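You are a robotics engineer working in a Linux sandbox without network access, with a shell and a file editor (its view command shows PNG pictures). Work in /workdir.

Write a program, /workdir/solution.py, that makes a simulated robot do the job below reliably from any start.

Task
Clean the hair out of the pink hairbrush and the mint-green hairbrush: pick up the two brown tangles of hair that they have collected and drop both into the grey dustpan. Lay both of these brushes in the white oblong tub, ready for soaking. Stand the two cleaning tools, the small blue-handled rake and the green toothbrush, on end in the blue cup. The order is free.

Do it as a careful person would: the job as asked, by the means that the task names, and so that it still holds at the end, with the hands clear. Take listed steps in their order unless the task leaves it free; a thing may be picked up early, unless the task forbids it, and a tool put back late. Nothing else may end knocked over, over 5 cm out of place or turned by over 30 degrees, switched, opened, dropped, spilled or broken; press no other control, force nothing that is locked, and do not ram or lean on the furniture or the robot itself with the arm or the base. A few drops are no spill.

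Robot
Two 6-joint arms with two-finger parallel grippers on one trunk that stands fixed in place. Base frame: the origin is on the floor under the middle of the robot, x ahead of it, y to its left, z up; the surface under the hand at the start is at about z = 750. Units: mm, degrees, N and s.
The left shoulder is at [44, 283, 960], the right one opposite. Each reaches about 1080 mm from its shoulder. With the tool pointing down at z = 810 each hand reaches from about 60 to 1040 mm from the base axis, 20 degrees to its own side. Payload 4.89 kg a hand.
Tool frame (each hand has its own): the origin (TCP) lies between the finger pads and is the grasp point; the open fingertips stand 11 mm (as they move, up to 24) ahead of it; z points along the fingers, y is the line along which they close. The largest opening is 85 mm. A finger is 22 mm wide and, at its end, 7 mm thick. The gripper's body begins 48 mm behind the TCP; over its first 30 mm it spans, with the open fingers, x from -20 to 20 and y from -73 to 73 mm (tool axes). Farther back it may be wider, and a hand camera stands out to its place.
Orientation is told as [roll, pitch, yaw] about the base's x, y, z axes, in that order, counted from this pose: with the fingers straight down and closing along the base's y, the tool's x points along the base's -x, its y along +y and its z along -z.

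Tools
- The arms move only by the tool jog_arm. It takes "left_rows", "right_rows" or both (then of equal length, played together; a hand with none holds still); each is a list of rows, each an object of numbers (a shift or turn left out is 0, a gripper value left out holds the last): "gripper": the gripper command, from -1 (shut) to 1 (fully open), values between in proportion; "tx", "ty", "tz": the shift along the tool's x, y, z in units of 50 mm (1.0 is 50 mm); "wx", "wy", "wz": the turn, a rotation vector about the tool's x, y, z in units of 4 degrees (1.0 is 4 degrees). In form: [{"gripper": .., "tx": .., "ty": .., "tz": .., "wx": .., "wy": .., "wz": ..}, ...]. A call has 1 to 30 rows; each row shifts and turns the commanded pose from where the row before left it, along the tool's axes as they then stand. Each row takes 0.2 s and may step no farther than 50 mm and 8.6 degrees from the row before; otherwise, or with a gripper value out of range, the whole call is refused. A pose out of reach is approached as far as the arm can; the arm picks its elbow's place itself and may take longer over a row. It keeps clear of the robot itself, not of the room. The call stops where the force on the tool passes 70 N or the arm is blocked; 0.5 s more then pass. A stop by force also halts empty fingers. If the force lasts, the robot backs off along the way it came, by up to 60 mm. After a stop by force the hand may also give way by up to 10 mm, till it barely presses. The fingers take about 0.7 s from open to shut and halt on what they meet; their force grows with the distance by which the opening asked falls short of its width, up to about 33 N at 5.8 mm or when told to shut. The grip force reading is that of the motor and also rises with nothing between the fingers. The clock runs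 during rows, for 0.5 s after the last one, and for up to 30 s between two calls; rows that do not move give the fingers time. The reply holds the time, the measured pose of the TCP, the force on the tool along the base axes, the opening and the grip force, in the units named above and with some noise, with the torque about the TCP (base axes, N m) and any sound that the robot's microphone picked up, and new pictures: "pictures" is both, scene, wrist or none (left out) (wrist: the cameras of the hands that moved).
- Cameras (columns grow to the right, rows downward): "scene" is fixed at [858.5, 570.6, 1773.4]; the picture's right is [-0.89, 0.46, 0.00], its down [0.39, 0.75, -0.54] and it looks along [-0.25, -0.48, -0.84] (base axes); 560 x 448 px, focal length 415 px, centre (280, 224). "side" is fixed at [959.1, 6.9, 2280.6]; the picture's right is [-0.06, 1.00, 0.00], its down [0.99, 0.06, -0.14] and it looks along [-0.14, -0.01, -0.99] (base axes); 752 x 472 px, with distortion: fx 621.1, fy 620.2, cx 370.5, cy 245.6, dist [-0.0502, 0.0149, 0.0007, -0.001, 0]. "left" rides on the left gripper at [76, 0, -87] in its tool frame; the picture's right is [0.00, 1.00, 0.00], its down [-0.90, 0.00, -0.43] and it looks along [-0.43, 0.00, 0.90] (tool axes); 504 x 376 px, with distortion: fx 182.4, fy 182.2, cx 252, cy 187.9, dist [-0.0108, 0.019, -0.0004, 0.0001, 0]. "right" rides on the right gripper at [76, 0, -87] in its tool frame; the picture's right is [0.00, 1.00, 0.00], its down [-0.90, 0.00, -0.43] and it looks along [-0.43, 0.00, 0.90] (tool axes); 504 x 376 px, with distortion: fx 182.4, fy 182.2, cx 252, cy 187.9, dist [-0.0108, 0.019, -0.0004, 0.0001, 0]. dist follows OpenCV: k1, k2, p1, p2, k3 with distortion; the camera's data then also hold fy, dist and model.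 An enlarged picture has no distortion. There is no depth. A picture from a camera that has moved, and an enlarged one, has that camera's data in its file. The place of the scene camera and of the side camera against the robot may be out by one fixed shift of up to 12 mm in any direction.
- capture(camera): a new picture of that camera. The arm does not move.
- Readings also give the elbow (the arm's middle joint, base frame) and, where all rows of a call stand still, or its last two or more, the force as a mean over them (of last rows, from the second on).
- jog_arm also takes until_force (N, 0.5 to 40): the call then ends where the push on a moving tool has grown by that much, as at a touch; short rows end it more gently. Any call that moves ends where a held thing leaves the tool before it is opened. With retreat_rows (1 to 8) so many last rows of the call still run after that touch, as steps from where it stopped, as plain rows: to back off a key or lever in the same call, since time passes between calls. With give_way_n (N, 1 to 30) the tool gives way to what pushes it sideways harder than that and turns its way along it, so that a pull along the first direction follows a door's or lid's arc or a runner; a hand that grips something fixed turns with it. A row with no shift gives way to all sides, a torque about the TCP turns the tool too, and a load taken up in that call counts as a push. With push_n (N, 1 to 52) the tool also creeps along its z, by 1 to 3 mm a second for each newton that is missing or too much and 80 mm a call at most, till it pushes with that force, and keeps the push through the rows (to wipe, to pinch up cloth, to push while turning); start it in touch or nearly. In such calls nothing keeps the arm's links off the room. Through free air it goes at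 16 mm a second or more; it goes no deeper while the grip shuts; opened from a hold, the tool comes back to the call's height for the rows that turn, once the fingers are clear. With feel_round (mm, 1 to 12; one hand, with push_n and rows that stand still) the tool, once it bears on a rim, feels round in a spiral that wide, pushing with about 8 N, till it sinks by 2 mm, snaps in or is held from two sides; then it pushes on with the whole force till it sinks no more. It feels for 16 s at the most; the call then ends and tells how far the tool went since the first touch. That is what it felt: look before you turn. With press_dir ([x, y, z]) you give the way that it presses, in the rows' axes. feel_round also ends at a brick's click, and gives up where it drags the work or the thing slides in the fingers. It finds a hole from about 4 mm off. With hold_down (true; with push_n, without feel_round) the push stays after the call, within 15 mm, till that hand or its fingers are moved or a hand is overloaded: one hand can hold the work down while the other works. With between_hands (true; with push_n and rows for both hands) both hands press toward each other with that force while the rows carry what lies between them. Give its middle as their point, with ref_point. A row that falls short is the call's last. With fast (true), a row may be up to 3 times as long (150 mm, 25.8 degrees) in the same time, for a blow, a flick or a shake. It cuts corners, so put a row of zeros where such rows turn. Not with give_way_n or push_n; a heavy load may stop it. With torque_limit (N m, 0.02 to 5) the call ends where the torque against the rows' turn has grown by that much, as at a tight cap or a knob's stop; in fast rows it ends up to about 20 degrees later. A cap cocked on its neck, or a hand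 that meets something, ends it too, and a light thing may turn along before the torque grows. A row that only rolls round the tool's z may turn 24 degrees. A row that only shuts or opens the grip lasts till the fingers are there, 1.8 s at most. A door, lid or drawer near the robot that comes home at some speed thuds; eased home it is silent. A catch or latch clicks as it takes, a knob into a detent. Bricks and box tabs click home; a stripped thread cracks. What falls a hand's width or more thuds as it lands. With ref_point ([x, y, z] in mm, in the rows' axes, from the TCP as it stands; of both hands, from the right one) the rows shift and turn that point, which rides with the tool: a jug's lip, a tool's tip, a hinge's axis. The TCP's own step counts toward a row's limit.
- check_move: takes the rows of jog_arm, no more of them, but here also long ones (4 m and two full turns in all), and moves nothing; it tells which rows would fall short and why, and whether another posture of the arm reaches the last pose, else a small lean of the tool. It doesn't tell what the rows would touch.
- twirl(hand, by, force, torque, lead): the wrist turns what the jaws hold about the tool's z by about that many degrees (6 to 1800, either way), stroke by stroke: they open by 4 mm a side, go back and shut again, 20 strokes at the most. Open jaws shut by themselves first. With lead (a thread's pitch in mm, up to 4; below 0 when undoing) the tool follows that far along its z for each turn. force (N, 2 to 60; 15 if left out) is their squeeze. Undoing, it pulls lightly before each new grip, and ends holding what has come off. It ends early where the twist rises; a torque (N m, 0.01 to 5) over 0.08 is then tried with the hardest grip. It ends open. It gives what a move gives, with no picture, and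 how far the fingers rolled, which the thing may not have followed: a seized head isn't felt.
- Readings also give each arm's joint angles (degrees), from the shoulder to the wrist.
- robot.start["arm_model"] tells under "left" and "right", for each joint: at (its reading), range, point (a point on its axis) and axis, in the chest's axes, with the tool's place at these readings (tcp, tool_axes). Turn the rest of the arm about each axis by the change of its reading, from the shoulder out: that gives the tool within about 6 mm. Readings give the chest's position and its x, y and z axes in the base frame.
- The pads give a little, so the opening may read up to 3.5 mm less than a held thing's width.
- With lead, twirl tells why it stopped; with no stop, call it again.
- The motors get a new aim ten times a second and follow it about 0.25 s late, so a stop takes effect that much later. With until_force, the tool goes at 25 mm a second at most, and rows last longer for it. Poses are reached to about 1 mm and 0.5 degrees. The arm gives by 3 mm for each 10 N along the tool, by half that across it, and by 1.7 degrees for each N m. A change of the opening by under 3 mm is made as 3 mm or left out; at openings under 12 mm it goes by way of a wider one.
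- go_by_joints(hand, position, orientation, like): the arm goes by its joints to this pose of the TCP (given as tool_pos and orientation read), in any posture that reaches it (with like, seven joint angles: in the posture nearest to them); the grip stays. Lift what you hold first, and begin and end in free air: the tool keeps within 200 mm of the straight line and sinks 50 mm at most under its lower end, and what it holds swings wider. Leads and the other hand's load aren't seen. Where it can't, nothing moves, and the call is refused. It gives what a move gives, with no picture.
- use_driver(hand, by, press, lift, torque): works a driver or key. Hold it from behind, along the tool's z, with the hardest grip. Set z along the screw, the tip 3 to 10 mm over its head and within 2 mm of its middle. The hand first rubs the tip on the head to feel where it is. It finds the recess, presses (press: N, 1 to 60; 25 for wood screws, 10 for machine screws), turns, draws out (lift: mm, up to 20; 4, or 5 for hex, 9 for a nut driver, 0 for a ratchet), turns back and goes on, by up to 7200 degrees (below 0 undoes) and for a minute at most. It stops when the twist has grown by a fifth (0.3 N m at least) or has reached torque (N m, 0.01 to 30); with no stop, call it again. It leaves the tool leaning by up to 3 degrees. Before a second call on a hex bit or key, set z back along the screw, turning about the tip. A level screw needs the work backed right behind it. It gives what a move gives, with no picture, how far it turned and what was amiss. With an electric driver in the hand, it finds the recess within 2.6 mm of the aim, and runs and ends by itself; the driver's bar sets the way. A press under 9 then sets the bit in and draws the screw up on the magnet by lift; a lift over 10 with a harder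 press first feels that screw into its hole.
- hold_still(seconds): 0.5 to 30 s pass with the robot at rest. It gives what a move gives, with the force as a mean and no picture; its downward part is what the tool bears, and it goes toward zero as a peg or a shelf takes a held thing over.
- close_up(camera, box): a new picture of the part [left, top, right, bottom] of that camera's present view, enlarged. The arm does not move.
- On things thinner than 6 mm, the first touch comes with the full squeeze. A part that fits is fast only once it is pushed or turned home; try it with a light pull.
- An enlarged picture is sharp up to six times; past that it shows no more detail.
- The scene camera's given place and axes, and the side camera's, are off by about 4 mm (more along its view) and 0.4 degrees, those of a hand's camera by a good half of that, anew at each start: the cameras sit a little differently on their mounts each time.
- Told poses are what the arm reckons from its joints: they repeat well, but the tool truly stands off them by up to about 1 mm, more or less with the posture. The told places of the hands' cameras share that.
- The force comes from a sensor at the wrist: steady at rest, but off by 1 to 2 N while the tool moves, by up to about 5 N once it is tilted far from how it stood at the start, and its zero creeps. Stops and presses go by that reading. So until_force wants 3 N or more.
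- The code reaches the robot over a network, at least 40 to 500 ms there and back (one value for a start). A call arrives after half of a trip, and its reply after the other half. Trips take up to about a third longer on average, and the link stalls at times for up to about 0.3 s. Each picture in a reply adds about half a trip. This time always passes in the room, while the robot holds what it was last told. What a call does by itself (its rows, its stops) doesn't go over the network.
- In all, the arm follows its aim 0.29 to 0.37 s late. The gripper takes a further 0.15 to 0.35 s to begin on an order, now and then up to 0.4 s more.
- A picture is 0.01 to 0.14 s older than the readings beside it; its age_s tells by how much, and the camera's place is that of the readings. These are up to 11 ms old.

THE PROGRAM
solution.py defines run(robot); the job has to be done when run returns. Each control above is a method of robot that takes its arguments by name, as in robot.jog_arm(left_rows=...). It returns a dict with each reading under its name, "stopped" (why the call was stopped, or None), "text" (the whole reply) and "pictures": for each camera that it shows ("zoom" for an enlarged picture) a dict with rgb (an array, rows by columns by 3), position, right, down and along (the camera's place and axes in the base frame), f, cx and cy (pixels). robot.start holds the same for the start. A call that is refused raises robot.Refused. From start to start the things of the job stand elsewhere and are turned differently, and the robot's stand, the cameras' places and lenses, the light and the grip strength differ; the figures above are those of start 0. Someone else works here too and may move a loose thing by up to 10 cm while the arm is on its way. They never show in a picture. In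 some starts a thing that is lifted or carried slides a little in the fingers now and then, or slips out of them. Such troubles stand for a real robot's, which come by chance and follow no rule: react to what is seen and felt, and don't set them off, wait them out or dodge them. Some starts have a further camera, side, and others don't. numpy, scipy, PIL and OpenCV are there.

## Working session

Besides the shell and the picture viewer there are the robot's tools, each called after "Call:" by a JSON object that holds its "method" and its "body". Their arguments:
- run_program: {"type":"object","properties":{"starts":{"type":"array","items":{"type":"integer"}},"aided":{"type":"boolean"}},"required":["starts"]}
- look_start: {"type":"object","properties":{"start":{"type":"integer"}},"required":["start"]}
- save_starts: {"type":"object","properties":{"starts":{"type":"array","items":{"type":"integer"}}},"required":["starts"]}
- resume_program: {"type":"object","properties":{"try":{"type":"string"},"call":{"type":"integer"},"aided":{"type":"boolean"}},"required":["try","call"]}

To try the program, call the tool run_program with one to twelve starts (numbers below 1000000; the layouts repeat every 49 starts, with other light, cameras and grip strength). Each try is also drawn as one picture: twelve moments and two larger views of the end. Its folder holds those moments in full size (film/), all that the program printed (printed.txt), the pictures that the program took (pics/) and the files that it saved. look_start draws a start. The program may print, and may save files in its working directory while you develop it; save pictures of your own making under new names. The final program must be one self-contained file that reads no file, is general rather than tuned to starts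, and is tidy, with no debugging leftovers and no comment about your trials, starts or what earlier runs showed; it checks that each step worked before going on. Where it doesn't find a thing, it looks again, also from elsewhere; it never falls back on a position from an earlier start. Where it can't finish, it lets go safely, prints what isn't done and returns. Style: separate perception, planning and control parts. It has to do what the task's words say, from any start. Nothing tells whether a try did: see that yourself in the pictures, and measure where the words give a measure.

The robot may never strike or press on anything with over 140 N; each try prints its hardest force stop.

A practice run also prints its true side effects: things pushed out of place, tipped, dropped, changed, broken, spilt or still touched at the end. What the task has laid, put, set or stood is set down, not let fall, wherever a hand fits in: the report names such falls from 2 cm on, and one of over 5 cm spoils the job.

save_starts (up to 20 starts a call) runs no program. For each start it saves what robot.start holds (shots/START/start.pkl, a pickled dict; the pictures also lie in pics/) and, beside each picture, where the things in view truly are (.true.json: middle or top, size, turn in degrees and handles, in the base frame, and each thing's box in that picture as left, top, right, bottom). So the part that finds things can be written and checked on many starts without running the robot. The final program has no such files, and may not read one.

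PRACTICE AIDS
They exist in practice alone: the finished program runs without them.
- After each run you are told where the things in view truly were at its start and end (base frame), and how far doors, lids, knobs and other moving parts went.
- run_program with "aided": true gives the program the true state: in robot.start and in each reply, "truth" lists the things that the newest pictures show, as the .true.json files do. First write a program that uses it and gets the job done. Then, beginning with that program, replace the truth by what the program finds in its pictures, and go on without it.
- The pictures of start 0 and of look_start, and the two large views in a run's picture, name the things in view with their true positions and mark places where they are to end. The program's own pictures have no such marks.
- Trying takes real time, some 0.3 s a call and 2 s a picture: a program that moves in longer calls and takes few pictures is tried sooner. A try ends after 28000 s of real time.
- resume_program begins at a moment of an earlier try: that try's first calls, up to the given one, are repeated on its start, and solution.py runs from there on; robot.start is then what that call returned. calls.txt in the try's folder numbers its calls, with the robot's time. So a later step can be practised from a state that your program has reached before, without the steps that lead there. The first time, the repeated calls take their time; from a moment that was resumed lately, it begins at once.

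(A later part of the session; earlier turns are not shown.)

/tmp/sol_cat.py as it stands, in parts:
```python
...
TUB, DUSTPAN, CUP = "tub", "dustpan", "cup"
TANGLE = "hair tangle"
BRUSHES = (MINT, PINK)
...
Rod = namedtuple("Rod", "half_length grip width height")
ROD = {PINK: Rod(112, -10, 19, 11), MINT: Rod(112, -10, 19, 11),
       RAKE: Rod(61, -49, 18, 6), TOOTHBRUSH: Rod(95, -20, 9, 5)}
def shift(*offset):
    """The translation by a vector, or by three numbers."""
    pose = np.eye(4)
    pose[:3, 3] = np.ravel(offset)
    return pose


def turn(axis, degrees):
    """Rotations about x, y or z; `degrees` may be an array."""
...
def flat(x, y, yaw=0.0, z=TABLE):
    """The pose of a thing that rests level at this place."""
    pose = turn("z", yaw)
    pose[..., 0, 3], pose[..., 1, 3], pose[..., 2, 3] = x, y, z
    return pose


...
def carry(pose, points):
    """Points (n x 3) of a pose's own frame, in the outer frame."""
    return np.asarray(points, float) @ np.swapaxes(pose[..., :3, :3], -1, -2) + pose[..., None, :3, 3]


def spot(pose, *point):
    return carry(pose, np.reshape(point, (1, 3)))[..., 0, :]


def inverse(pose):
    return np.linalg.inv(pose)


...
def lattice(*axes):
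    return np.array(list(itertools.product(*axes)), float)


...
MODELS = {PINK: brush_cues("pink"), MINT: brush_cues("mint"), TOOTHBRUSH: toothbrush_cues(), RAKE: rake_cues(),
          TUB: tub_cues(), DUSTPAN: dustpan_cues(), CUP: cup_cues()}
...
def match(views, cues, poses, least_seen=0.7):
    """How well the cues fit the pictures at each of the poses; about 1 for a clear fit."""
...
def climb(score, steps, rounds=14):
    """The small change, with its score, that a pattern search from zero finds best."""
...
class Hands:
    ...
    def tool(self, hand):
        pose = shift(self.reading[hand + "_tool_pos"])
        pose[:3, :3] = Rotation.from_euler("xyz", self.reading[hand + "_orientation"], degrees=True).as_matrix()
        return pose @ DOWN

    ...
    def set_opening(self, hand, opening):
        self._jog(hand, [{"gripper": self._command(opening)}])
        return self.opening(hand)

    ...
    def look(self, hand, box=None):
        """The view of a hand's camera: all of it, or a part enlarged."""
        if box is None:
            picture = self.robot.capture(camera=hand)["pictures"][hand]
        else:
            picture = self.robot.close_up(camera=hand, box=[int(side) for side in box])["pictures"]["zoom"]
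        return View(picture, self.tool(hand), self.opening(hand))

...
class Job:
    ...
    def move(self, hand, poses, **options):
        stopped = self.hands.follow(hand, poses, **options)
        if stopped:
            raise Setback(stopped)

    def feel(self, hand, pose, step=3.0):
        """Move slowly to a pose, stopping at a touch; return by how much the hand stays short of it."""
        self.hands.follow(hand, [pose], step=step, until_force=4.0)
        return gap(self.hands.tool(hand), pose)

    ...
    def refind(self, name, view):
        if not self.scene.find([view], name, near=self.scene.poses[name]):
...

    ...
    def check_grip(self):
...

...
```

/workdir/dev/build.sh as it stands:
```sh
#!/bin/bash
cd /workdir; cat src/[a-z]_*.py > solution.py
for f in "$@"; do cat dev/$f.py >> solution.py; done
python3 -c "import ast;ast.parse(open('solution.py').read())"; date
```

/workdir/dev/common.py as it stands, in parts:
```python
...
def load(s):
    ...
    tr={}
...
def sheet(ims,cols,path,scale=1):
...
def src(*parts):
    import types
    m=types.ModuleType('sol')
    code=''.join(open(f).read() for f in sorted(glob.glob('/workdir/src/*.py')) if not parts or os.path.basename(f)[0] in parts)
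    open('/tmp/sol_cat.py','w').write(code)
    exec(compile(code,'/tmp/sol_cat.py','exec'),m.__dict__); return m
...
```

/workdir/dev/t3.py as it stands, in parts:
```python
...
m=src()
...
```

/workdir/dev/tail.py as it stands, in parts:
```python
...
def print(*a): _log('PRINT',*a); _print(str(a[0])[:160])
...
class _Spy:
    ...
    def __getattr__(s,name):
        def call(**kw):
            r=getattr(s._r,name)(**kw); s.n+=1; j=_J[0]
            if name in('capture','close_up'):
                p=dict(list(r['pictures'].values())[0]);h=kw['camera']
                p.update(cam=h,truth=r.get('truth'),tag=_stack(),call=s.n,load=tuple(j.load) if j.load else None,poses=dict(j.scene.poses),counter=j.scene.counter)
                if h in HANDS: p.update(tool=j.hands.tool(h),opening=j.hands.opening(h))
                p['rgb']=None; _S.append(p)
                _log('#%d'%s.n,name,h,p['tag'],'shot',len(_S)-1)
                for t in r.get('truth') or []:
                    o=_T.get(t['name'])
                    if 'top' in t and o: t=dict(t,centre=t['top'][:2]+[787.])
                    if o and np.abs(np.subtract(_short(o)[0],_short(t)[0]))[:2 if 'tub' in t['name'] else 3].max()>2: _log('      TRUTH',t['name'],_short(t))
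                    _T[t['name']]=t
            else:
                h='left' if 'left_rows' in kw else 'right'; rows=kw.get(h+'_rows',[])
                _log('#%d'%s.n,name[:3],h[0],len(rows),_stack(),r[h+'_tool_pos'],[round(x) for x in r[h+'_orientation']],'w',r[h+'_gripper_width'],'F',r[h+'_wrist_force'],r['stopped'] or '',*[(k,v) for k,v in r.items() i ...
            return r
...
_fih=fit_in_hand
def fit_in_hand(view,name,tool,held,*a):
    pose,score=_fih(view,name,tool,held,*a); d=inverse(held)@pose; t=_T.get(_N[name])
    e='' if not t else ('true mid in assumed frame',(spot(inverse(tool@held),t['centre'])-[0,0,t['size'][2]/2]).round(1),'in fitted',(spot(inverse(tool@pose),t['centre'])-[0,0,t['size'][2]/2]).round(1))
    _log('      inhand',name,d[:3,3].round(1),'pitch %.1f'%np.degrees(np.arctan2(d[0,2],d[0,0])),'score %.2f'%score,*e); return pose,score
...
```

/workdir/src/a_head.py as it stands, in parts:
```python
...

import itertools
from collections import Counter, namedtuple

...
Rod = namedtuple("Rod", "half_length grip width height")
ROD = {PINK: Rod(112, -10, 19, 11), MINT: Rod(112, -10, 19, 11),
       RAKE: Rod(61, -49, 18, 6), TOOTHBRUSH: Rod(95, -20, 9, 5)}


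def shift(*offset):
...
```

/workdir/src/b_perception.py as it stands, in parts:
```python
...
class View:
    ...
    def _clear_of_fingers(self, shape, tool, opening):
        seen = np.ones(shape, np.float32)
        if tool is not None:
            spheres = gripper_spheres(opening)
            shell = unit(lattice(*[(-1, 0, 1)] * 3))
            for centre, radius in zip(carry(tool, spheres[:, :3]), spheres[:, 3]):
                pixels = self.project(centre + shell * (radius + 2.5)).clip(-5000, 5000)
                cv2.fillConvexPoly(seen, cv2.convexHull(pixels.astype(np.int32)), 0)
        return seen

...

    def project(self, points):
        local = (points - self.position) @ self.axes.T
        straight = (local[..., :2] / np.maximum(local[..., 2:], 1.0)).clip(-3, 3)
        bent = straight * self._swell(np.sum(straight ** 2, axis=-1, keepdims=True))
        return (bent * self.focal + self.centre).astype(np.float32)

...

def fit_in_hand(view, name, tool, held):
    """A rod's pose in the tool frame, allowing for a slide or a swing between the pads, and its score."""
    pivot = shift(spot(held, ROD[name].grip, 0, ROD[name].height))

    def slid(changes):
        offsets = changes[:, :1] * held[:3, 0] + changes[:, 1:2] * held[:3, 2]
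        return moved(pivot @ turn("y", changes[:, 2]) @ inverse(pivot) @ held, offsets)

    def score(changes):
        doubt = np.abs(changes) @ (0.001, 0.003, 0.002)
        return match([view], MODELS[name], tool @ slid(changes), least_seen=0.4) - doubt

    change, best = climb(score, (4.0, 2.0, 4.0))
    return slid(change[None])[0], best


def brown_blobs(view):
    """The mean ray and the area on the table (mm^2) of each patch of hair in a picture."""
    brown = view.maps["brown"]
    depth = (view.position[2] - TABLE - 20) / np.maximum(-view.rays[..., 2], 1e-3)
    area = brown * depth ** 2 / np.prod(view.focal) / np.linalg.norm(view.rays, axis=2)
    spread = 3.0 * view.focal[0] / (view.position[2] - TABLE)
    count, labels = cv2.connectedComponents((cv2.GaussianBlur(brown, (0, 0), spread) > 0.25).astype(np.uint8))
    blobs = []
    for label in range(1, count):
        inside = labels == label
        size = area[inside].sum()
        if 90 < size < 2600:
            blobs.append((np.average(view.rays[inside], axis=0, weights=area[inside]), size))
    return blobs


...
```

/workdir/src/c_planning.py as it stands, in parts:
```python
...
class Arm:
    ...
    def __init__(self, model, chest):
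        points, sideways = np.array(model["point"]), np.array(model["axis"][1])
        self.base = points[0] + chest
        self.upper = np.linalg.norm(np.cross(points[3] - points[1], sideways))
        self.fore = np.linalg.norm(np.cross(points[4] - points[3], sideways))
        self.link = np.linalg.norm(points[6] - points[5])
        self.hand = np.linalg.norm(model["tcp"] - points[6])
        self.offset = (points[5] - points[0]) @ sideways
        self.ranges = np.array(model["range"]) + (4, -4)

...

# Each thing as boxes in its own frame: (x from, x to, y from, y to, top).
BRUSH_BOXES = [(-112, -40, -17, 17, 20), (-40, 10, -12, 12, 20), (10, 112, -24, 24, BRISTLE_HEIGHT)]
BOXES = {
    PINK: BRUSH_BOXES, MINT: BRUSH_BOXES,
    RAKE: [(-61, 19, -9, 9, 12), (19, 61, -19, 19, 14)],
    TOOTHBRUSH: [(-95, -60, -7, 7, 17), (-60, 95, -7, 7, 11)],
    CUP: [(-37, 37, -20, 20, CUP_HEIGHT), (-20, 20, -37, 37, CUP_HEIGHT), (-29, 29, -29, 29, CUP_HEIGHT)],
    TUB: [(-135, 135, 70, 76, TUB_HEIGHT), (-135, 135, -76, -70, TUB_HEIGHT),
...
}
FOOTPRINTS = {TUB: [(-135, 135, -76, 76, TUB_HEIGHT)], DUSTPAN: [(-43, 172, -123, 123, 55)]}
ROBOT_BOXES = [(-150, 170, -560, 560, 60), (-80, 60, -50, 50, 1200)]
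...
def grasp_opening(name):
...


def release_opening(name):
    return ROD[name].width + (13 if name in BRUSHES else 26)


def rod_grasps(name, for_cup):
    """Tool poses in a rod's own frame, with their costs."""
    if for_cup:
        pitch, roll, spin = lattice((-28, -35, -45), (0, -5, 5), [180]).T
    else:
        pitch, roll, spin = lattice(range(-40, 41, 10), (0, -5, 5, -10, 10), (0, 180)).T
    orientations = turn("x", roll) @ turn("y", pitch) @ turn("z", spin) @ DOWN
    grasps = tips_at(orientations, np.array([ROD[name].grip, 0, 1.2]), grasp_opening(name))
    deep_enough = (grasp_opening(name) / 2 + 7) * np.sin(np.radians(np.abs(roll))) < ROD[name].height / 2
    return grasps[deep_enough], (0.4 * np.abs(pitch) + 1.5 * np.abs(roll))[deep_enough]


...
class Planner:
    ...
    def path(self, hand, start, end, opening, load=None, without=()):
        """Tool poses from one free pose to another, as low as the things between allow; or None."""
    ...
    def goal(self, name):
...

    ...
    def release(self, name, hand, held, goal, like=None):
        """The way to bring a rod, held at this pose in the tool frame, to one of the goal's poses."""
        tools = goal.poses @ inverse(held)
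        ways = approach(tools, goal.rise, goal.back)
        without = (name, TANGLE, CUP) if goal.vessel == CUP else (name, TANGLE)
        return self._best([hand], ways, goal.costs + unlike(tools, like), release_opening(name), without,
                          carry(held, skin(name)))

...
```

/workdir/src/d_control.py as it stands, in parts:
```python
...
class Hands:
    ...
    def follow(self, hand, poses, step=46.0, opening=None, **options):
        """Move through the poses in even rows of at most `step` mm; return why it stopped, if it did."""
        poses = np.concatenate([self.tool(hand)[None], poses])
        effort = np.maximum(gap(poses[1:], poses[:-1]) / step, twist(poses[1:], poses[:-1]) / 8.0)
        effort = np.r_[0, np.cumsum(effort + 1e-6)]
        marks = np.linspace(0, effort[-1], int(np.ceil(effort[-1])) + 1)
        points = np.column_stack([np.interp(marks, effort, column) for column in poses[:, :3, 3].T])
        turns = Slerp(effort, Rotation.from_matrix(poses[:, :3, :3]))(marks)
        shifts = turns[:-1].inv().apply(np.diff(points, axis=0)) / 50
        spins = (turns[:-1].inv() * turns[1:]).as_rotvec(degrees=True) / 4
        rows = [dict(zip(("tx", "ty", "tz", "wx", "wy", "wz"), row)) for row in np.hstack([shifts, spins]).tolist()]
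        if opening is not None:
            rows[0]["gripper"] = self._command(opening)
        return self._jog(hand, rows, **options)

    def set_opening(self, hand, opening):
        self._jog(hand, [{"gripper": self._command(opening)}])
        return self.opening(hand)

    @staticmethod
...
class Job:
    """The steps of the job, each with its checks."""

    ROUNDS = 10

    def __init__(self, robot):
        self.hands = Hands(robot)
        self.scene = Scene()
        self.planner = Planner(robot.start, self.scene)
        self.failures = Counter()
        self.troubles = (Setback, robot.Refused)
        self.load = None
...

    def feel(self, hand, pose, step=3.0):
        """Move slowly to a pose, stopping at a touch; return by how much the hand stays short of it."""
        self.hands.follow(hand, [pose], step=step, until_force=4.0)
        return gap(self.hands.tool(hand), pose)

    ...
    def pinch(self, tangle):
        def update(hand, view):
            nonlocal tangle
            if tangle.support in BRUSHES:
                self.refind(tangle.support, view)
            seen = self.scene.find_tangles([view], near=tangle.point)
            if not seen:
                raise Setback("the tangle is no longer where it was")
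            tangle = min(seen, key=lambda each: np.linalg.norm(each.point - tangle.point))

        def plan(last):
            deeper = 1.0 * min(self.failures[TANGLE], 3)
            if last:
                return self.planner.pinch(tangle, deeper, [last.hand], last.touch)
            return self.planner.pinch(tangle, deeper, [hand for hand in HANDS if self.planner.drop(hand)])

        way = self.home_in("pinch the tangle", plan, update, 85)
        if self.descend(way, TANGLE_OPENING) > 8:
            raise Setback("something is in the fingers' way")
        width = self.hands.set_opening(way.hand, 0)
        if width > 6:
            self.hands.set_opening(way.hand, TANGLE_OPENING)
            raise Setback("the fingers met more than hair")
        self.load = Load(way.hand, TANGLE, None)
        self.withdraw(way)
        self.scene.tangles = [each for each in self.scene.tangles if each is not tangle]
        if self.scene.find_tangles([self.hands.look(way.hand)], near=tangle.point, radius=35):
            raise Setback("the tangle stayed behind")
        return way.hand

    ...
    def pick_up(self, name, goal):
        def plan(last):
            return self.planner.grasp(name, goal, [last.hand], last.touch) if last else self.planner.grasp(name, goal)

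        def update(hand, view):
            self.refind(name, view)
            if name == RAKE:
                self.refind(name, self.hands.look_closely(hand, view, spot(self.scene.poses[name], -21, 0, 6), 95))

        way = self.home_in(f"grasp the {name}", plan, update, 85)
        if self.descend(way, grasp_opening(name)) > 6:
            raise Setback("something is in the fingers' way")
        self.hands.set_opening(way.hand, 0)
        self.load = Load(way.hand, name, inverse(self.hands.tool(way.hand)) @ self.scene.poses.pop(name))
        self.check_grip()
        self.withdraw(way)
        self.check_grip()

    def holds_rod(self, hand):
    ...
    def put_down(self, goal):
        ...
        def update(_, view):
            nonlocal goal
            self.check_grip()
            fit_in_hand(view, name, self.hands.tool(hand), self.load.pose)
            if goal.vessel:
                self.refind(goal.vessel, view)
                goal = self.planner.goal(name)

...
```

View /workdir/viz/a.png

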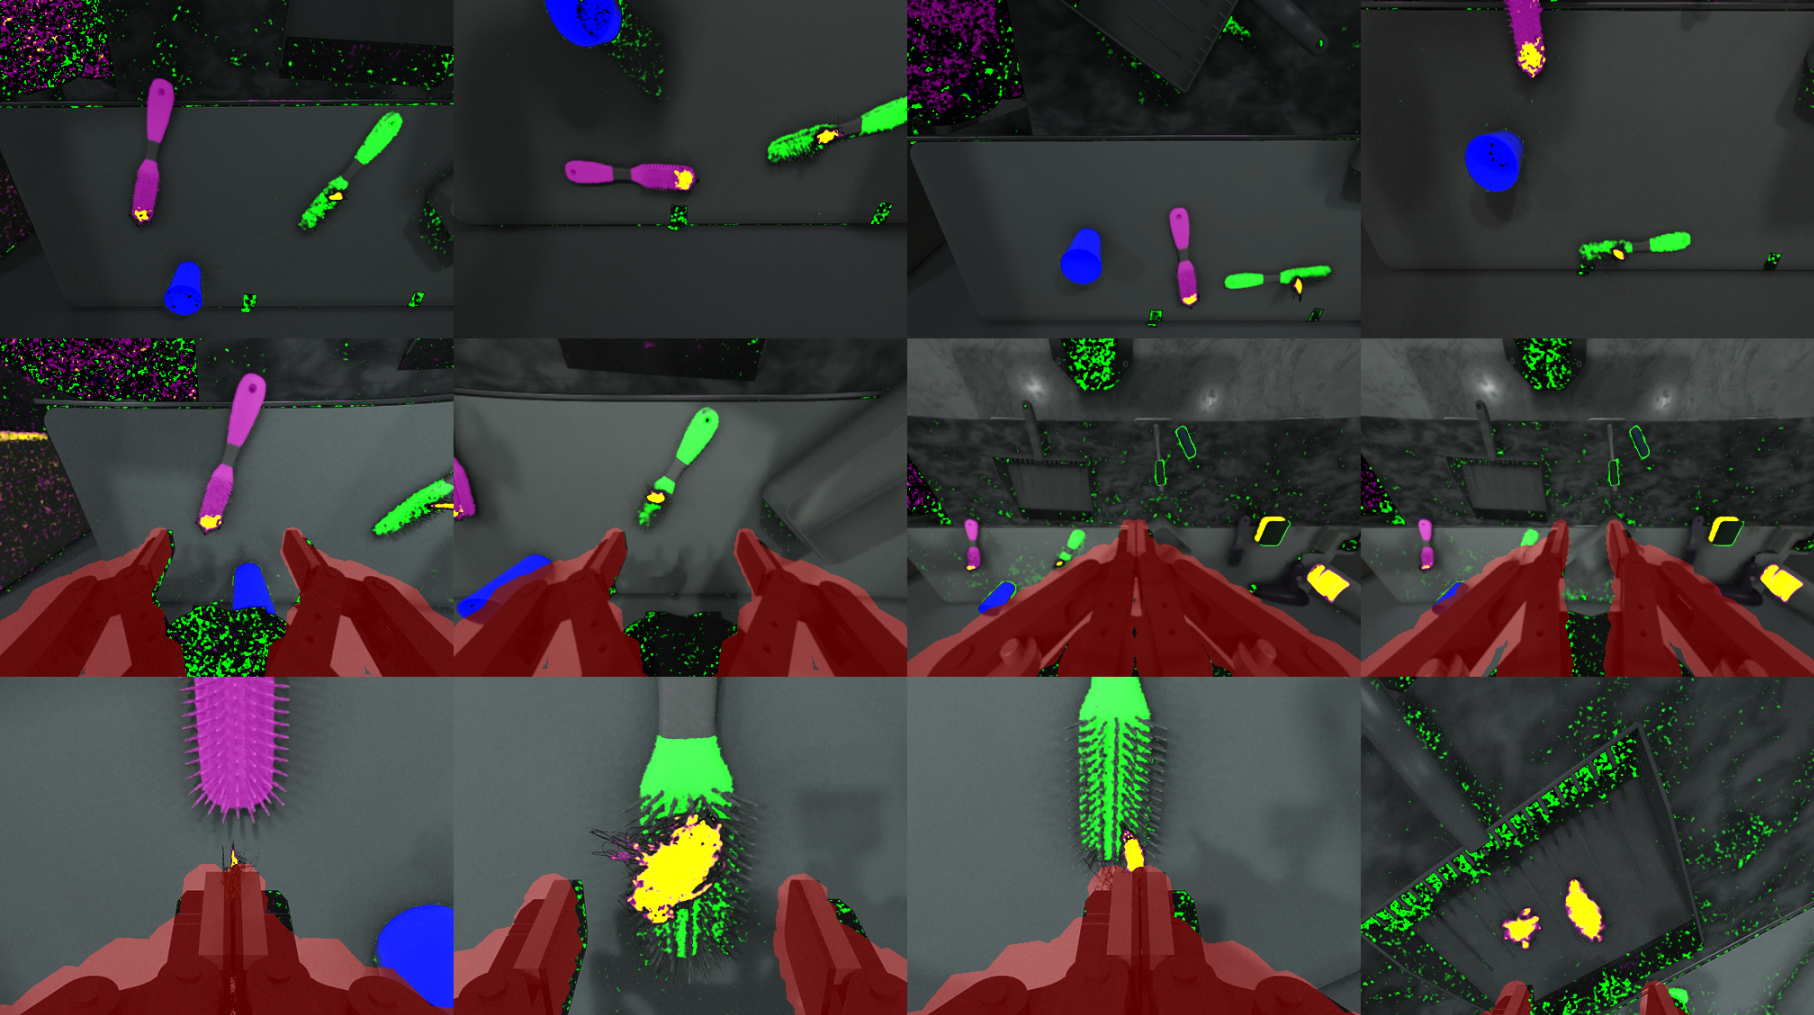

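```bash
cd /workdir; ls runs/006_start0/pics | head -80 | tr '\n' ' '; ls runs/006_start0/pics | wc -l; ls runs/006_start0; du -sh runs/006_start0; df -h /workdir | tail -1
```

```text
000_left.json 000_left.png 000_right.json 000_right.png 000_scene.json 000_scene.png 000_side.json 000_side.png 002_zoom.json 002_zoom.png 004_zoom.json 004_zoom.png 007_zoom.json 007_zoom.png 009_zoom.json 009_zoom.png 013_right.json 013_right.png 021_right.json 021_right.png 024_right.json 024_right.png 029_right.json 029_right.png 034_zoom.json 034_zoom.png 037_zoom.json 037_zoom.png 039_zoom.json 039_zoom.png 042_zoom.json 042_zoom.png 048_zoom.json 048_zoom.png 050_zoom.json 050_zoom.png 053_zoom.json 053_zoom.png 055_zoom.json 055_zoom.png 061_zoom.json 061_zoom.png 063_zoom.json 063_zoom.png 065_zoom.json 065_zoom.png 068_zoom.json 068_zoom.png 073_zoom.json 073_zoom.png 076_zoom.json 076_zoom.png 078_zoom.json 078_zoom.png 080_zoom.json 080_zoom.png 085_zoom.json 085_zoom.png 088_zoom.json 088_zoom.png 090_zoom.json 090_zoom.png 092_zoom.json 092_zoom.png 097_zoom.json 097_zoom.png 099_zoom.json 099_zoom.png 102_zoom.json 102_zoom.png 104_zoom.json 104_zoom.png 108_left.json 108_left.png 116_left.json 116_left.png 124_left.json 124_left.png 127_right.json 127_right.png 144
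calls.txt
film
film.png
log.txt
pics
printed.txt
shots.pkl
solution.py
23M	runs/006_start0
/dev/vda        252G  1.7G   80G   3% /
```

```bash
cd /workdir; python3 - <<'E'
import re
p='src/c_planning.py';s=open(p).read()
s=s.replace('''        self.link = np.linalg.norm(points[6] - points[5])
        self.hand = np.linalg.norm(model["tcp"] - points[6])
''','''        self.link, self.hand = np.abs(np.array(model["axis"][5:]) @ (model["tcp"] - points[5]))
''')
open(p,'w').write(s)
p='dev/tail.py';s=open(p).read()
s=s.replace("p['rgb']=None; _S.append(p)","p['rgb']=np.asarray(p['rgb'],np.uint8); _S.append(p)")
open(p,'w').write(s)
E
cd dev; python3 t3.py | head -7; python3 t_plan.py; cd ..; python3 -c "
import sys;sys.path.insert(0,'dev')
from common import *
F=[f for f in sorted(glob.glob('runs/006_start0/pics/*.png')) if '/000_' not in f]
S=pickle.load(open('runs/006_start0/shots.pkl','rb'))
print(len(F),len(S))
for f,s in zip(F,S): s['rgb']=cv2.imread(f)[...,::-1]
pickle.dump(S,open('runs/006_start0/shots.pkl','wb'))
sheet([S[n]['rgb'] for n in (33,36,43,45,57,58)],3,'viz/b.png')"
```

```text
left [856.6, -6.9, 914.9] bend 0.0 wrist dist 817.8 [-0.  0.  4.] 816.9814245569105
left [851.0, -16.8, 913.8] bend 0.0 wrist dist 817.3 [-0.  0.  5.] 816.9814245569105
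left [872, -34, 904] bend 0.0 wrist dist 841.3 [-0.  0.  6.] 816.9814245569105
left [649.1, -275.1, 881.3] bend 0.0 wrist dist 817.7 [-0.  0. 39.] 816.9814245569105
left [839.4, -9.7, 880.1] bend 25.8 wrist dist 796.4 [ -0.  -0. -14.] 816.9814245569105
right [1030.6, -315.1, 990.4] bend 54.5 wrist dist 726.4 [-53.  39.  26.] 816.9921252877693
right [981.3, -311.4, 1051.4] bend 46.1 wrist dist 751.8 [-30.   5.   9.] 816.9921252877693
0 738 1 T r t0 c1 | T r t10 c5 | mint l t10 c22>t22 c17 | pink relay r t0 c0 l t10 c25>t22 c18 | rake relay l t0 c1 r t28 c18>t62 c0 | toot r t28 c26>t62 c0 1s
1 746 0 T r t30 c36 | T l t10 c9 | mint l t10 c26>t22 c17 | pink DRAG r t25 c6  | rake l t28 c15>t62 c3 | toot r t28 c13>t62 c0 0s
2 596 0 T r t0 c1 | T r t0 c0 | mint r t0 c19>t20 c18 | pink r t0 c18>t20 c18 | rake l t28 c18>t62 c2 | toot r t28 c12>t62 c0 1s
3 744 0 T r t31 c48 | T l t30 c25 | mint l t22 c55>t25 c20 | pink DRAG r t40 c6  | rake relay l t0 c3 l t28 c14>t62 c0 | toot l t28 c12>t62 c0 1s
4 540 0 T r t0 c4 | T l t0 c0 | mint l t0 c19>t20 c16 | pink l t11 c35>t23 c13 | rake relay l t30 c15 l t45 c19>t45 c0 | toot relay l t10 c7 l t28 c17>t62 c0 1s
5 544 1 T r t0 c4 | T l t0 c0 | mint l t0 c20>t20 c18 | pink r t0 c35>t15 c31 | rake l t28 c25>t62 c0 | toot l t28 c12>t62 c0 0s
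6 742 0 T r t0 c3 | T l t20 c10 | mint l t10 c31>t20 c10 | pink l t10 c37>t20 c10 | rake r t28 c18>t62 c0 | toot relay l t0 c1 l t28 c19>t62 c1 0s
7 742 0 T r t0 c4 | T l t20 c11 | mint l t10 c23>t22 c17 | pink relay r t0 c4 l t10 c25>t22 c18 | rake r t28 c18>t62 c0 | toot r t28 c17>t62 c0 1s
8 796 0 T None drag r t20 c-16 | T None drag l t35 c11 | mint DRAG l t40 c9  | pink relay r t30 c14 l t10 c24>t22 c19 | rake r t28 c26>t62 c0 | toot r t28 c18>t62 c0 1s
9 744 0 T r t10 c6 | T l t30 c23 | mint DRAG l t35 c-9  | pink l t14 c40>t22 c10 | rake l t28 c15>t62 c0 | toot l t28 c16>t62 c0 0s
10 646 0 T r t0 c1 | T r t20 c11 | mint r t14 c62>t22 c15 | pink l t10 c28>t22 c19 | rake l t28 c15>t62 c4 | toot relay r t0 c3 l t28 c18>t62 c4 1s
11 590 0 T r t30 c18 | T r t0 c0 | mint l t0 c18>t20 c18 | pink l t30 c50>t36 c24 | rake l t28 c12>t62 c0 | toot l t28 c12>t62 c0 1s
12 644 0 T l t0 c1 | T l t10 c5 | mint l t20 c27>t28 c19 | pink l t10 c24>t22 c16 | rake l t28 c15>t62 c0 | toot relay l t30 c26 l t28 c12>t62 c0 0s
13 744 0 T r t0 c1 | T l t30 c15 | mint l t40 c69>t44 c31 | pink l t30 c61>t33 c36 | rake r t28 c16>t62 c0 | toot l t28 c27>t68 c14 1s
14 794 0 T r t20 c15 | T l t10 c7 | mint l t10 c30>t22 c19 | pink DRAG r t25 c5  | rake l t28 c33>t68 c17 | toot r t28 c18>t62 c0 0s
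15 792 0 T r t0 c1 | T l t30 c16 | mint l t31 c62>t36 c18 | pink relay r t20 c12 l t10 c28>t22 c18 | rake r t28 c18>t62 c0 | toot relay l t0 c4 r t28 c17>t62 c0 1s
16 640 0 T r t0 c0 | T r t0 c0 | mint r t0 c20>t20 c17 | pink r t0 c17>t20 c17 | rake relay l t20 c12 r t28 c25>t62 c0 | toot r t28 c12>t62 c0 1s
17 592 0 T l t20 c32 | T l t0 c3 | mint r t0 c18>t20 c17 | pink DRAG r t25 c-2  | rake relay l t10 c5 l t28 c18>t62 c0 | toot l t28 c13>t62 c0 0s
18 794 0 T r t0 c1 | T l t0 c0 | mint l t10 c21>t22 c16 | pink relay r t0 c2 l t10 c29>t18 c24 | rake relay l t0 c2 r t28 c20>t62 c1 | toot r t28 c18>t62 c1 1s
19 742 0 T r t0 c2 | T l t0 c1 | mint l t10 c21>t22 c17 | pink relay r t0 c4 l t10 c38>t18 c31 | rake r t28 c18>t62 c0 | toot r t28 c13>t62 c0 1s
20 540 0 T r t0 c4 | T l t0 c0 | mint l t10 c31>t20 c11 | pink r t0 c27>t20 c23 | rake l t28 c11>t62 c0 | toot l t45 c31>t45 c3 1s
21 594 0 T r t0 c4 | T l t0 c2 | mint l t10 c34>t20 c10 | pink l t30 c50>t36 c17 | rake relay l t20 c11 l t28 c12>t62 c0 | toot l t28 c12>t62 c0 1s
22 598 1 T r t0 c4 | T r t10 c8 | mint l t14 c43>t22 c13 | pink l t0 c20>t20 c18 | rake r t28 c26>t62 c0 | toot relay l t10 c8 r t28 c12>t62 c0 0s
23 748 0 T l t0 c2 | T l t10 c5 | mint l t10 c24>t22 c17 | pink l t20 c30>t28 c21 | rake l t28 c27>t62 c12 | toot l t28 c28>t62 c12 0s
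24 694 0 T l t10 c7 | T l t30 c15 | mint l t10 c30>t22 c17 | pink l t0 c18>t20 c17 | rake r t28 c17>t62 c0 | toot l t28 c12>t62 c0 0s
25 746 0 T r t6 c16 | T l t20 c14 | mint l t10 c25>t22 c17 | pink relay r t11 c23 l t0 c18>t20 c18 | rake l t28 c16>t62 c0 | toot l t28 c16>t62 c0 1s
26 794 0 T r t20 c19 | T l t20 c10 | mint l t21 c44>t28 c20 | pink relay r t41 c52 l t20 c46>t25 c35 | rake relay l t10 c6 r t28 c18>t62 c0 | toot l t28 c18>t62 c0 2s
27 698 0 T r t20 c19 | T l t10 c5 | mint l t0 c23>t20 c18 | pink relay r t10 c12 l t20 c47>t25 c34 | rake relay l t0 c1 r t28 c17>t62 c0 | toot r t28 c18>t62 c0 7s
28 596 0 T r t0 c3 | T l t10 c6 | mint l t20 c30>t28 c19 | pink r t0 c24>t20 c22 | rake l t45 c27>t45 c0 | toot l t28 c12>t62 c0 0s
29 650 1 T r t0 c1 | T r t30 c15 | mint l t30 c51>t36 c21 | pink l t30 c51>t33 c25 | rake r t28 c18>t62 c0 | toot r t28 c13>t62 c0 1s
30 546 0 T r t0 c2 | T r t0 c3 | mint r t0 c20>t20 c18 | pink relay r t0 c4 l t10 c23>t22 c19 | rake l t28 c14>t62 c0 | toot l t28 c14>t62 c0 2s
31 650 1 T r t0 c2 | T None drag r t30 c6 | mint DRAG r t35 c5  | pink l t10 c26>t22 c19 | rake relay l t0 c4 r t28 c33>t62 c0 | toot r t28 c13>t62 c0 1s
32 738 0 T r t20 c13 | T l t10 c6 | mint l t20 c30>t28 c19 | pink relay r t20 c12 l t10 c21>t22 c17 | rake l t28 c17>t62 c0 | toot relay l t0 c2 r t28 c17>t62 c0 1s
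33 698 0 T l t31 c50 | T l t0 c4 | mint l t0 c18>t20 c17 | pink relay r t40 c40 l t0 c20>t20 c17 | rake l t28 c14>t62 c0 | toot l t28 c11>t62 c0 1s
34 698 0 T r t10 c6 | T l t20 c10 | mint l t20 c38>t28 c22 | pink l t20 c47>t25 c32 | rake relay l t0 c2 r t28 c17>t62 c0 | toot relay l t0 c1 r t28 c15>t62 c0 1s
68 68
```

View /workdir/viz/b.png

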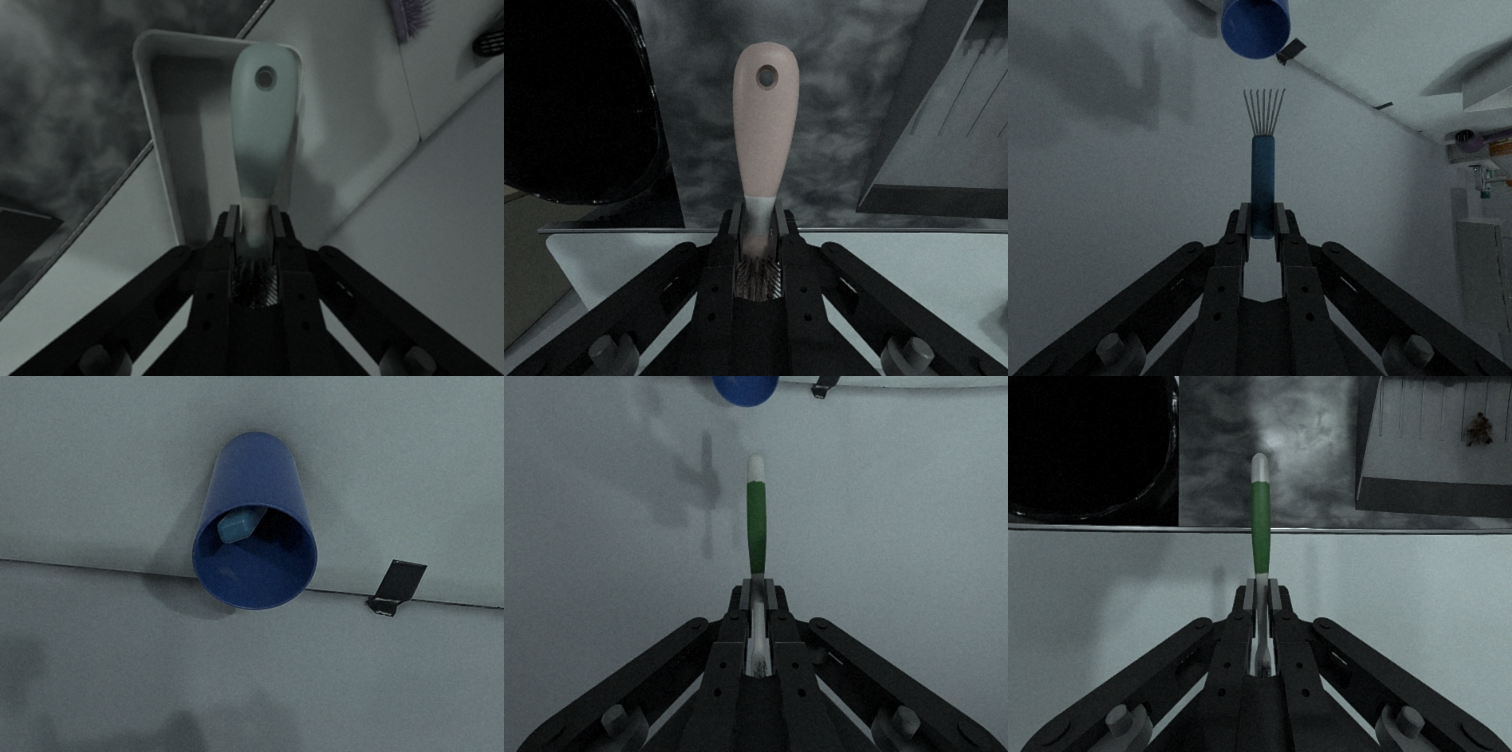

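```bash
cd /workdir; cat > dev/ed.py <<'E'
import glob
def rep(a,b,n=1):
    hits=[f for f in glob.glob('/workdir/src/*.py')+['/workdir/dev/tail.py'] if a in open(f).read()]
    assert len(hits)==1,(hits,a)
    s=open(hits[0]).read(); assert s.count(a)==n,(s.count(a),a)
    open(hits[0],'w').write(s.replace(a,b))
def between(a,z,b):
    hits=[f for f in glob.glob('/workdir/src/*.py')+['/workdir/dev/tail.py'] if a in open(f).read()]
    assert len(hits)==1,(hits,a)
    s=open(hits[0]).read(); assert s.count(a)==1,a
    i=s.index(a); j=s.index(z,i+len(a)) if z else len(s)
    open(hits[0],'w').write(s[:i]+b+s[j:])
E
cd dev; python3 - <<'E'
from ed import *
# load mask
rep('''    def project(self, points):''','''    def without(self, name, pose):
        """This view less the part that a rod at this pose hides."""
        clear = np.ones(self.rays.shape[:2], np.float32)
        for x0, x1, y0, y1, top in BOXES[name]:
            corners = carry(pose, lattice((x0 - 3, x1 + 3), (y0 - 2, y1 + 2), (0, top)))
            cv2.fillConvexPoly(clear, self._silhouette(corners), 0)
        view = copy.copy(self)
        view.maps = {evidence: value * clear for evidence, value in self.maps.items()}
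        return view

    def _silhouette(self, points):
        return cv2.convexHull(self.project(points).clip(-5000, 5000).astype(np.int32))

    def project(self, points):''')
rep('''                pixels = self.project(centre + shell * (radius + 2.5)).clip(-5000, 5000)
                cv2.fillConvexPoly(seen, cv2.convexHull(pixels.astype(np.int32)), 0)''','''                cv2.fillConvexPoly(seen, self._silhouette(centre + shell * (radius + 2.5)), 0)''')
rep('import itertools\n','import copy\nimport itertools\n')
s=open('../src/c_planning.py').read(); i=s.index('# Each thing as boxes'); j=s.index('FOOTPRINTS ='); blk=s[i:j]
open('../src/c_planning.py','w').write(s[:i]+s[j:])
rep('''TOOTHBRUSH: Rod(95, -20, 9, 5)}
''','''TOOTHBRUSH: Rod(95, -20, 9, 5)}

'''+blk)
rep('Rod(112, -10, 19, 11)','Rod(112, -10, 22, 11)',2)
between('def fit_in_hand','def brown_blobs','''def fit_in_hand(view, name, tool, held):
    """A rod's pose in the tool frame, allowing for a slide or a swing between the pads, and its score."""
    pivot = shift(spot(held, ROD[name].grip, 0, ROD[name].height))

    def slid(changes):
        return pivot @ turn("y", changes[:, 1]) @ inverse(pivot) @ held @ flat(changes[:, 0], changes[:, 2], 0 * changes[:, 0], 0)

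    def score(changes):
        doubt = np.abs(changes) @ (0.001, 0.002, 0.002)
        return match([view], MODELS[name], tool @ slid(changes), least_seen=0.4) - doubt

    change, best = climb(score, (4.0, 4.0, 1.0))
    return slid(change[None])[0], best


''')
rep('''def release_opening(name):
    return ROD[name].width + (13 if name in BRUSHES else 26)''','''def release_opening(name):
    return ROD[name].width + (11 if name in BRUSHES else 26)''')
rep('''lattice((-28, -35, -45), (0, -5, 5), [180]).T''','''lattice((-28, -35, -45), [0], [180]).T''')
rep('''np.array([ROD[name].grip, 0, 1.2]), grasp_opening(name))''','''np.array([ROD[name].grip, 0, 1.5 if name in BRUSHES else 0.4]), grasp_opening(name))''')
rep('''< ROD[name].height / 2''','''< ROD[name].height - 4.5''')
rep('''        without = (name, TANGLE, CUP) if goal.vessel == CUP else (name, TANGLE)
''','''        without = (name, TANGLE)
        if goal.vessel == CUP:
            without += (CUP,)
            ways[:, 0] = ways[:, 1] @ shift(0, 50, -40) @ turn("y", 22)
''')
rep('''        if opening is not None:
            self.hands.set_opening(way.hand, opening)
        self.move(way.hand, [way.look, way.above], step=25)
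        return self.feel(way.hand, way.touch)

    def withdraw(self, way):
        self.move(way.hand, [way.above, way.look], step=20)
''','''        self.move(way.hand, [way.look, way.above], step=20, opening=opening)
        self.hands.look(way.hand)
        return self.feel(way.hand, way.touch)

    def withdraw(self, way, opening=None):
        if opening is None:
            self.move(way.hand, [way.above, way.look], step=20)
        else:
            self.move(way.hand, [way.above], step=20)
            self.move(way.hand, [way.look], step=15, opening=opening)
''')
rep('def feel(self, hand, pose, step=3.0)','def feel(self, hand, pose, step=4.5)')
rep('''            self.withdraw(way)
            self.hands.set_opening(hand, 85)
''','''            self.withdraw(way, 85)
''')
rep('''                self.refind(goal.vessel, view)
''','''                self.refind(goal.vessel, view.without(name, self.hands.tool(hand) @ self.load.pose))
''')
rep('''        self.check_grip()
        laid =''','''        self.check_grip()
        self.hands.look(hand)
        laid =''')
rep('''        self.check_grip()
        self.withdraw(way)
''','''        self.check_grip()
        self.hands.look(way.hand)
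        self.withdraw(way)
''')
rep('ROUNDS = 10','ROUNDS = 4')
E
cd ..; dev/build.sh tail
```

```text
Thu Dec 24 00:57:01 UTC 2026Traceback (most recent call last):
  File "<stdin>", line 27, in <module>
  File "/workdir/dev/ed.py", line 9, in between
    assert len(hits)==1,(hits,a)
           ^^^^^^^^^^^^
AssertionError: (['/workdir/src/b_perception.py', '/workdir/dev/tail.py'], 'def fit_in_hand')
```

Call:
{"method": "run_program", "body": {"starts": [1,2,4,8], "aided": true}}

```text
start 1: the program ran to its end; ended at 550 s after 255 calls; force stops 0; side effects: none; picture: runs/007_start1/film.png
truly, at the start (base frame, mm): round hair tangle middle [1080.0, -340.0, 781.0]; dustpan middle [580.0, -62.0, 782.0], turned -90.0 degrees; long hair tangle middle [894.0, 8.0, 794.0]; pink hairbrush middle [1037.0, -258.0, 764.0], turned -63.0 degrees; soaking tub top [840.0, 380.0, 753.0], turned 54.0 degrees; mint hairbrush middle [864.0, -3.0, 764.0], turned 30.0 degrees; brush-cleaning rake middle [533.0, 399.0, 757.0], turned -149.0 degrees; plastic cup middle [885.0, -268.0, 800.0], turned 180.0 degrees; old toothbrush middle [476.0, 181.0, 758.0], turned -2.0 degrees
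truly, at the end (base frame, mm): round hair tangle middle [1119.0, -356.0, 755.0]; dustpan middle [580.0, -63.0, 782.0], turned -90.0 degrees; long hair tangle middle [599.0, -70.0, 758.0]; pink hairbrush middle [812.0, 403.0, 768.0], turned 53.0 degrees; soaking tub top [840.0, 380.0, 753.0], turned 54.0 degrees; mint hairbrush middle [877.0, 375.0, 768.0], turned -124.0 degrees; brush-cleaning rake middle [881.0, -261.0, 808.0], turned -57.0 degrees; plastic cup middle [886.0, -268.0, 800.0], turned 180.0 degrees; old toothbrush middle [832.0, -319.0, 810.0], turned 24.0 degrees
truly, parts that move: top right table drawer slides from 0 (shut) to 344 (open) mm: 0 at the start, 0 to 0 on the way, 0 at the end; centre table drawer slides from 0 (shut) to 344 (open) mm: 0 at the start, 0 to 0 on the way, 0 at the end
hair tangle: the tangle stayed behind
mint hairbrush: the tub is no longer where it was
hair tangle: no way to pinch the tangle
hair tangle: no way to pinch the tangle
hair tangle: no way to pinch the tangle
hair tangle: no way to pinch the tangle
hair tangle: no way to pinch the tangle
mint hairbrush: the tub is no longer where it was
mint hairbrush: the tub is no longer where it was
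toothbrush: stopped in row 13 (right hand): the held thing left the tool; the commanded pose is now the measured one
letting go: it is not in the fingers
Not done: hair tangle, toothbrush

start 2: the program ran to its end; ended at 619 s after 273 calls; force stops 0; side effects: none; picture: runs/007_start2/film.png
truly, at the start (base frame, mm): round hair tangle middle [860.0, -234.0, 781.0]; dustpan middle [418.0, -332.0, 782.0], turned 1.0 degrees; long hair tangle middle [808.0, -55.0, 794.0]; pink hairbrush middle [770.0, -256.0, 764.0], turned 12.0 degrees; soaking tub top [480.0, -43.0, 753.0], turned -29.0 degrees; mint hairbrush middle [834.0, -73.0, 764.0], turned 156.0 degrees; brush-cleaning rake middle [505.0, 271.0, 757.0], turned -96.0 degrees; plastic cup middle [774.0, -378.0, 800.0], turned -80.0 degrees; old toothbrush middle [348.0, 204.0, 758.0], turned 34.0 degrees; soaking tub middle [480.0, -43.0, 787.0], turned -29.0 degrees
truly, at the end (base frame, mm): round hair tangle middle [469.0, -285.0, 762.0]; dustpan middle [418.0, -332.0, 782.0], turned 1.0 degrees; long hair tangle middle [771.0, -152.0, 755.0]; pink hairbrush middle [462.0, -76.0, 768.0], turned -29.0 degrees; soaking tub top [480.0, -43.0, 753.0], turned -29.0 degrees; mint hairbrush middle [508.0, -22.0, 768.0], turned 150.0 degrees; brush-cleaning rake middle [767.0, -373.0, 808.0], turned -37.0 degrees; plastic cup middle [774.0, -378.0, 800.0], turned -80.0 degrees; old toothbrush middle [900.0, -200.0, 758.0], turned -90.0 degrees
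hair tangle: the tangle stayed behind
hair tangle: the tangle stayed behind
hair tangle: the tangle stayed behind
hair tangle: the tangle stayed behind
hair tangle: the tangle stayed behind
hair tangle: the tangle stayed behind
toothbrush: the cup is no longer where it was
toothbrush: the cup is no longer where it was
toothbrush: the cup is no longer where it was
toothbrush: the cup is no longer where it was
Not done: hair tangle, toothbrush

start 4: the program ran to its end; ended at 469 s after 220 calls; force stops 0; side effects: none; picture: runs/007_start4/film.png
truly, at the start (base frame, mm): round hair tangle middle [663.0, -370.0, 781.0]; dustpan middle [380.0, -12.0, 782.0], turned -90.0 degrees; long hair tangle middle [774.0, 67.0, 794.0]; pink hairbrush middle [696.0, -284.0, 764.0], turned -112.0 degrees; soaking tub top [691.0, 301.0, 753.0], turned -180.0 degrees; mint hairbrush middle [772.0, 35.0, 764.0], turned 97.0 degrees; brush-cleaning rake middle [293.0, 280.0, 757.0], turned 10.0 degrees; plastic cup middle [497.0, -251.0, 800.0], turned 128.0 degrees; old toothbrush middle [302.0, 209.0, 758.0], turned -174.0 degrees; soaking tub middle [691.0, 301.0, 787.0], turned -180.0 degrees
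truly, at the end (base frame, mm): round hair tangle middle [422.0, -65.0, 759.0]; dustpan middle [380.0, -12.0, 782.0], turned -90.0 degrees; long hair tangle middle [346.0, -55.0, 759.0]; pink hairbrush middle [738.0, 80.0, 764.0], turned 177.0 degrees; soaking tub top [691.0, 301.0, 753.0], turned -180.0 degrees; mint hairbrush middle [685.0, 269.0, 768.0], turned 180.0 degrees; brush-cleaning rake middle [293.0, 280.0, 757.0], turned 10.0 degrees; plastic cup middle [497.0, -251.0, 800.0], turned 128.0 degrees; old toothbrush middle [302.0, 209.0, 758.0], turned -174.0 degrees; sponge middle [550.0, 750.0, 766.0]
truly, parts that move: top right table drawer slides from 0 (shut) to 344 (open) mm: 0 at the start, 0 to 0 on the way, 0 at the end; centre table drawer slides from 0 (shut) to 344 (open) mm: 0 at the start, 0 to 0 on the way, 0 at the end
hair tangle: the tangle is no longer where it was
hair tangle: the tangle is no longer where it was
hair tangle: the tangle is no longer where it was
mint hairbrush: the tub is no longer where it was
hair tangle: the tangle is no longer where it was
hair tangle: the tangle is no longer where it was
hair tangle: the tangle is no longer where it was
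mint hairbrush: the tub is no longer where it was
pink hairbrush: the tub is no longer where it was
pink hairbrush: the tub is no longer where it was
Not done: hair tangle, pink hairbrush, rake, toothbrush

start 8: the program ran to its end; ended at 793 s after 307 calls; force stops 0; side effects: none; picture: runs/007_start8/film.png
truly, at the start (base frame, mm): round hair tangle middle [1106.0, -97.0, 781.0]; dustpan middle [603.0, -127.0, 782.0], turned -120.0 degrees; long hair tangle middle [1062.0, 121.0, 794.0]; pink hairbrush middle [1016.0, -118.0, 764.0], turned 12.0 degrees; soaking tub top [781.0, 282.0, 753.0], turned 82.0 degrees; mint hairbrush middle [1060.0, 89.0, 764.0], turned 96.0 degrees; brush-cleaning rake middle [572.0, 171.0, 757.0], turned 147.0 degrees; plastic cup middle [975.0, -314.0, 800.0], turned -174.0 degrees; old toothbrush middle [543.0, 300.0, 758.0], turned -37.0 degrees; soaking tub middle [781.0, 282.0, 787.0], turned 82.0 degrees
truly, at the end (base frame, mm): round hair tangle middle [621.0, -174.0, 759.0]; dustpan middle [603.0, -127.0, 782.0], turned -120.0 degrees; long hair tangle middle [552.0, -144.0, 759.0]; pink hairbrush middle [752.0, 280.0, 768.0], turned -98.0 degrees; soaking tub top [781.0, 282.0, 753.0], turned 82.0 degrees; mint hairbrush middle [815.0, 286.0, 768.0], turned -97.0 degrees; brush-cleaning rake middle [966.0, -313.0, 808.0], turned -9.0 degrees; plastic cup middle [975.0, -314.0, 800.0], turned -174.0 degrees; old toothbrush middle [863.0, -203.0, 757.0], turned -118.0 degrees
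truly, parts that move: centre table drawer slides from 0 (shut) to 344 (open) mm: 0 at the start, 0 to 0 on the way, 0 at the end; top right table drawer slides from 0 (shut) to 344 (open) mm: 0 at the start, 0 to 0 on the way, 0 at the end
hair tangle: the tangle stayed behind
toothbrush: the cup is no longer where it was
toothbrush: the cup is no longer where it was
toothbrush: the cup is no longer where it was
toothbrush: the cup is no longer where it was
toothbrush: stopped in row 18 (right hand): the held thing left the tool; the commanded pose is now the measured one
letting go: it is not in the fingers
toothbrush: the cup is no longer where it was
Not done: toothbrush
```

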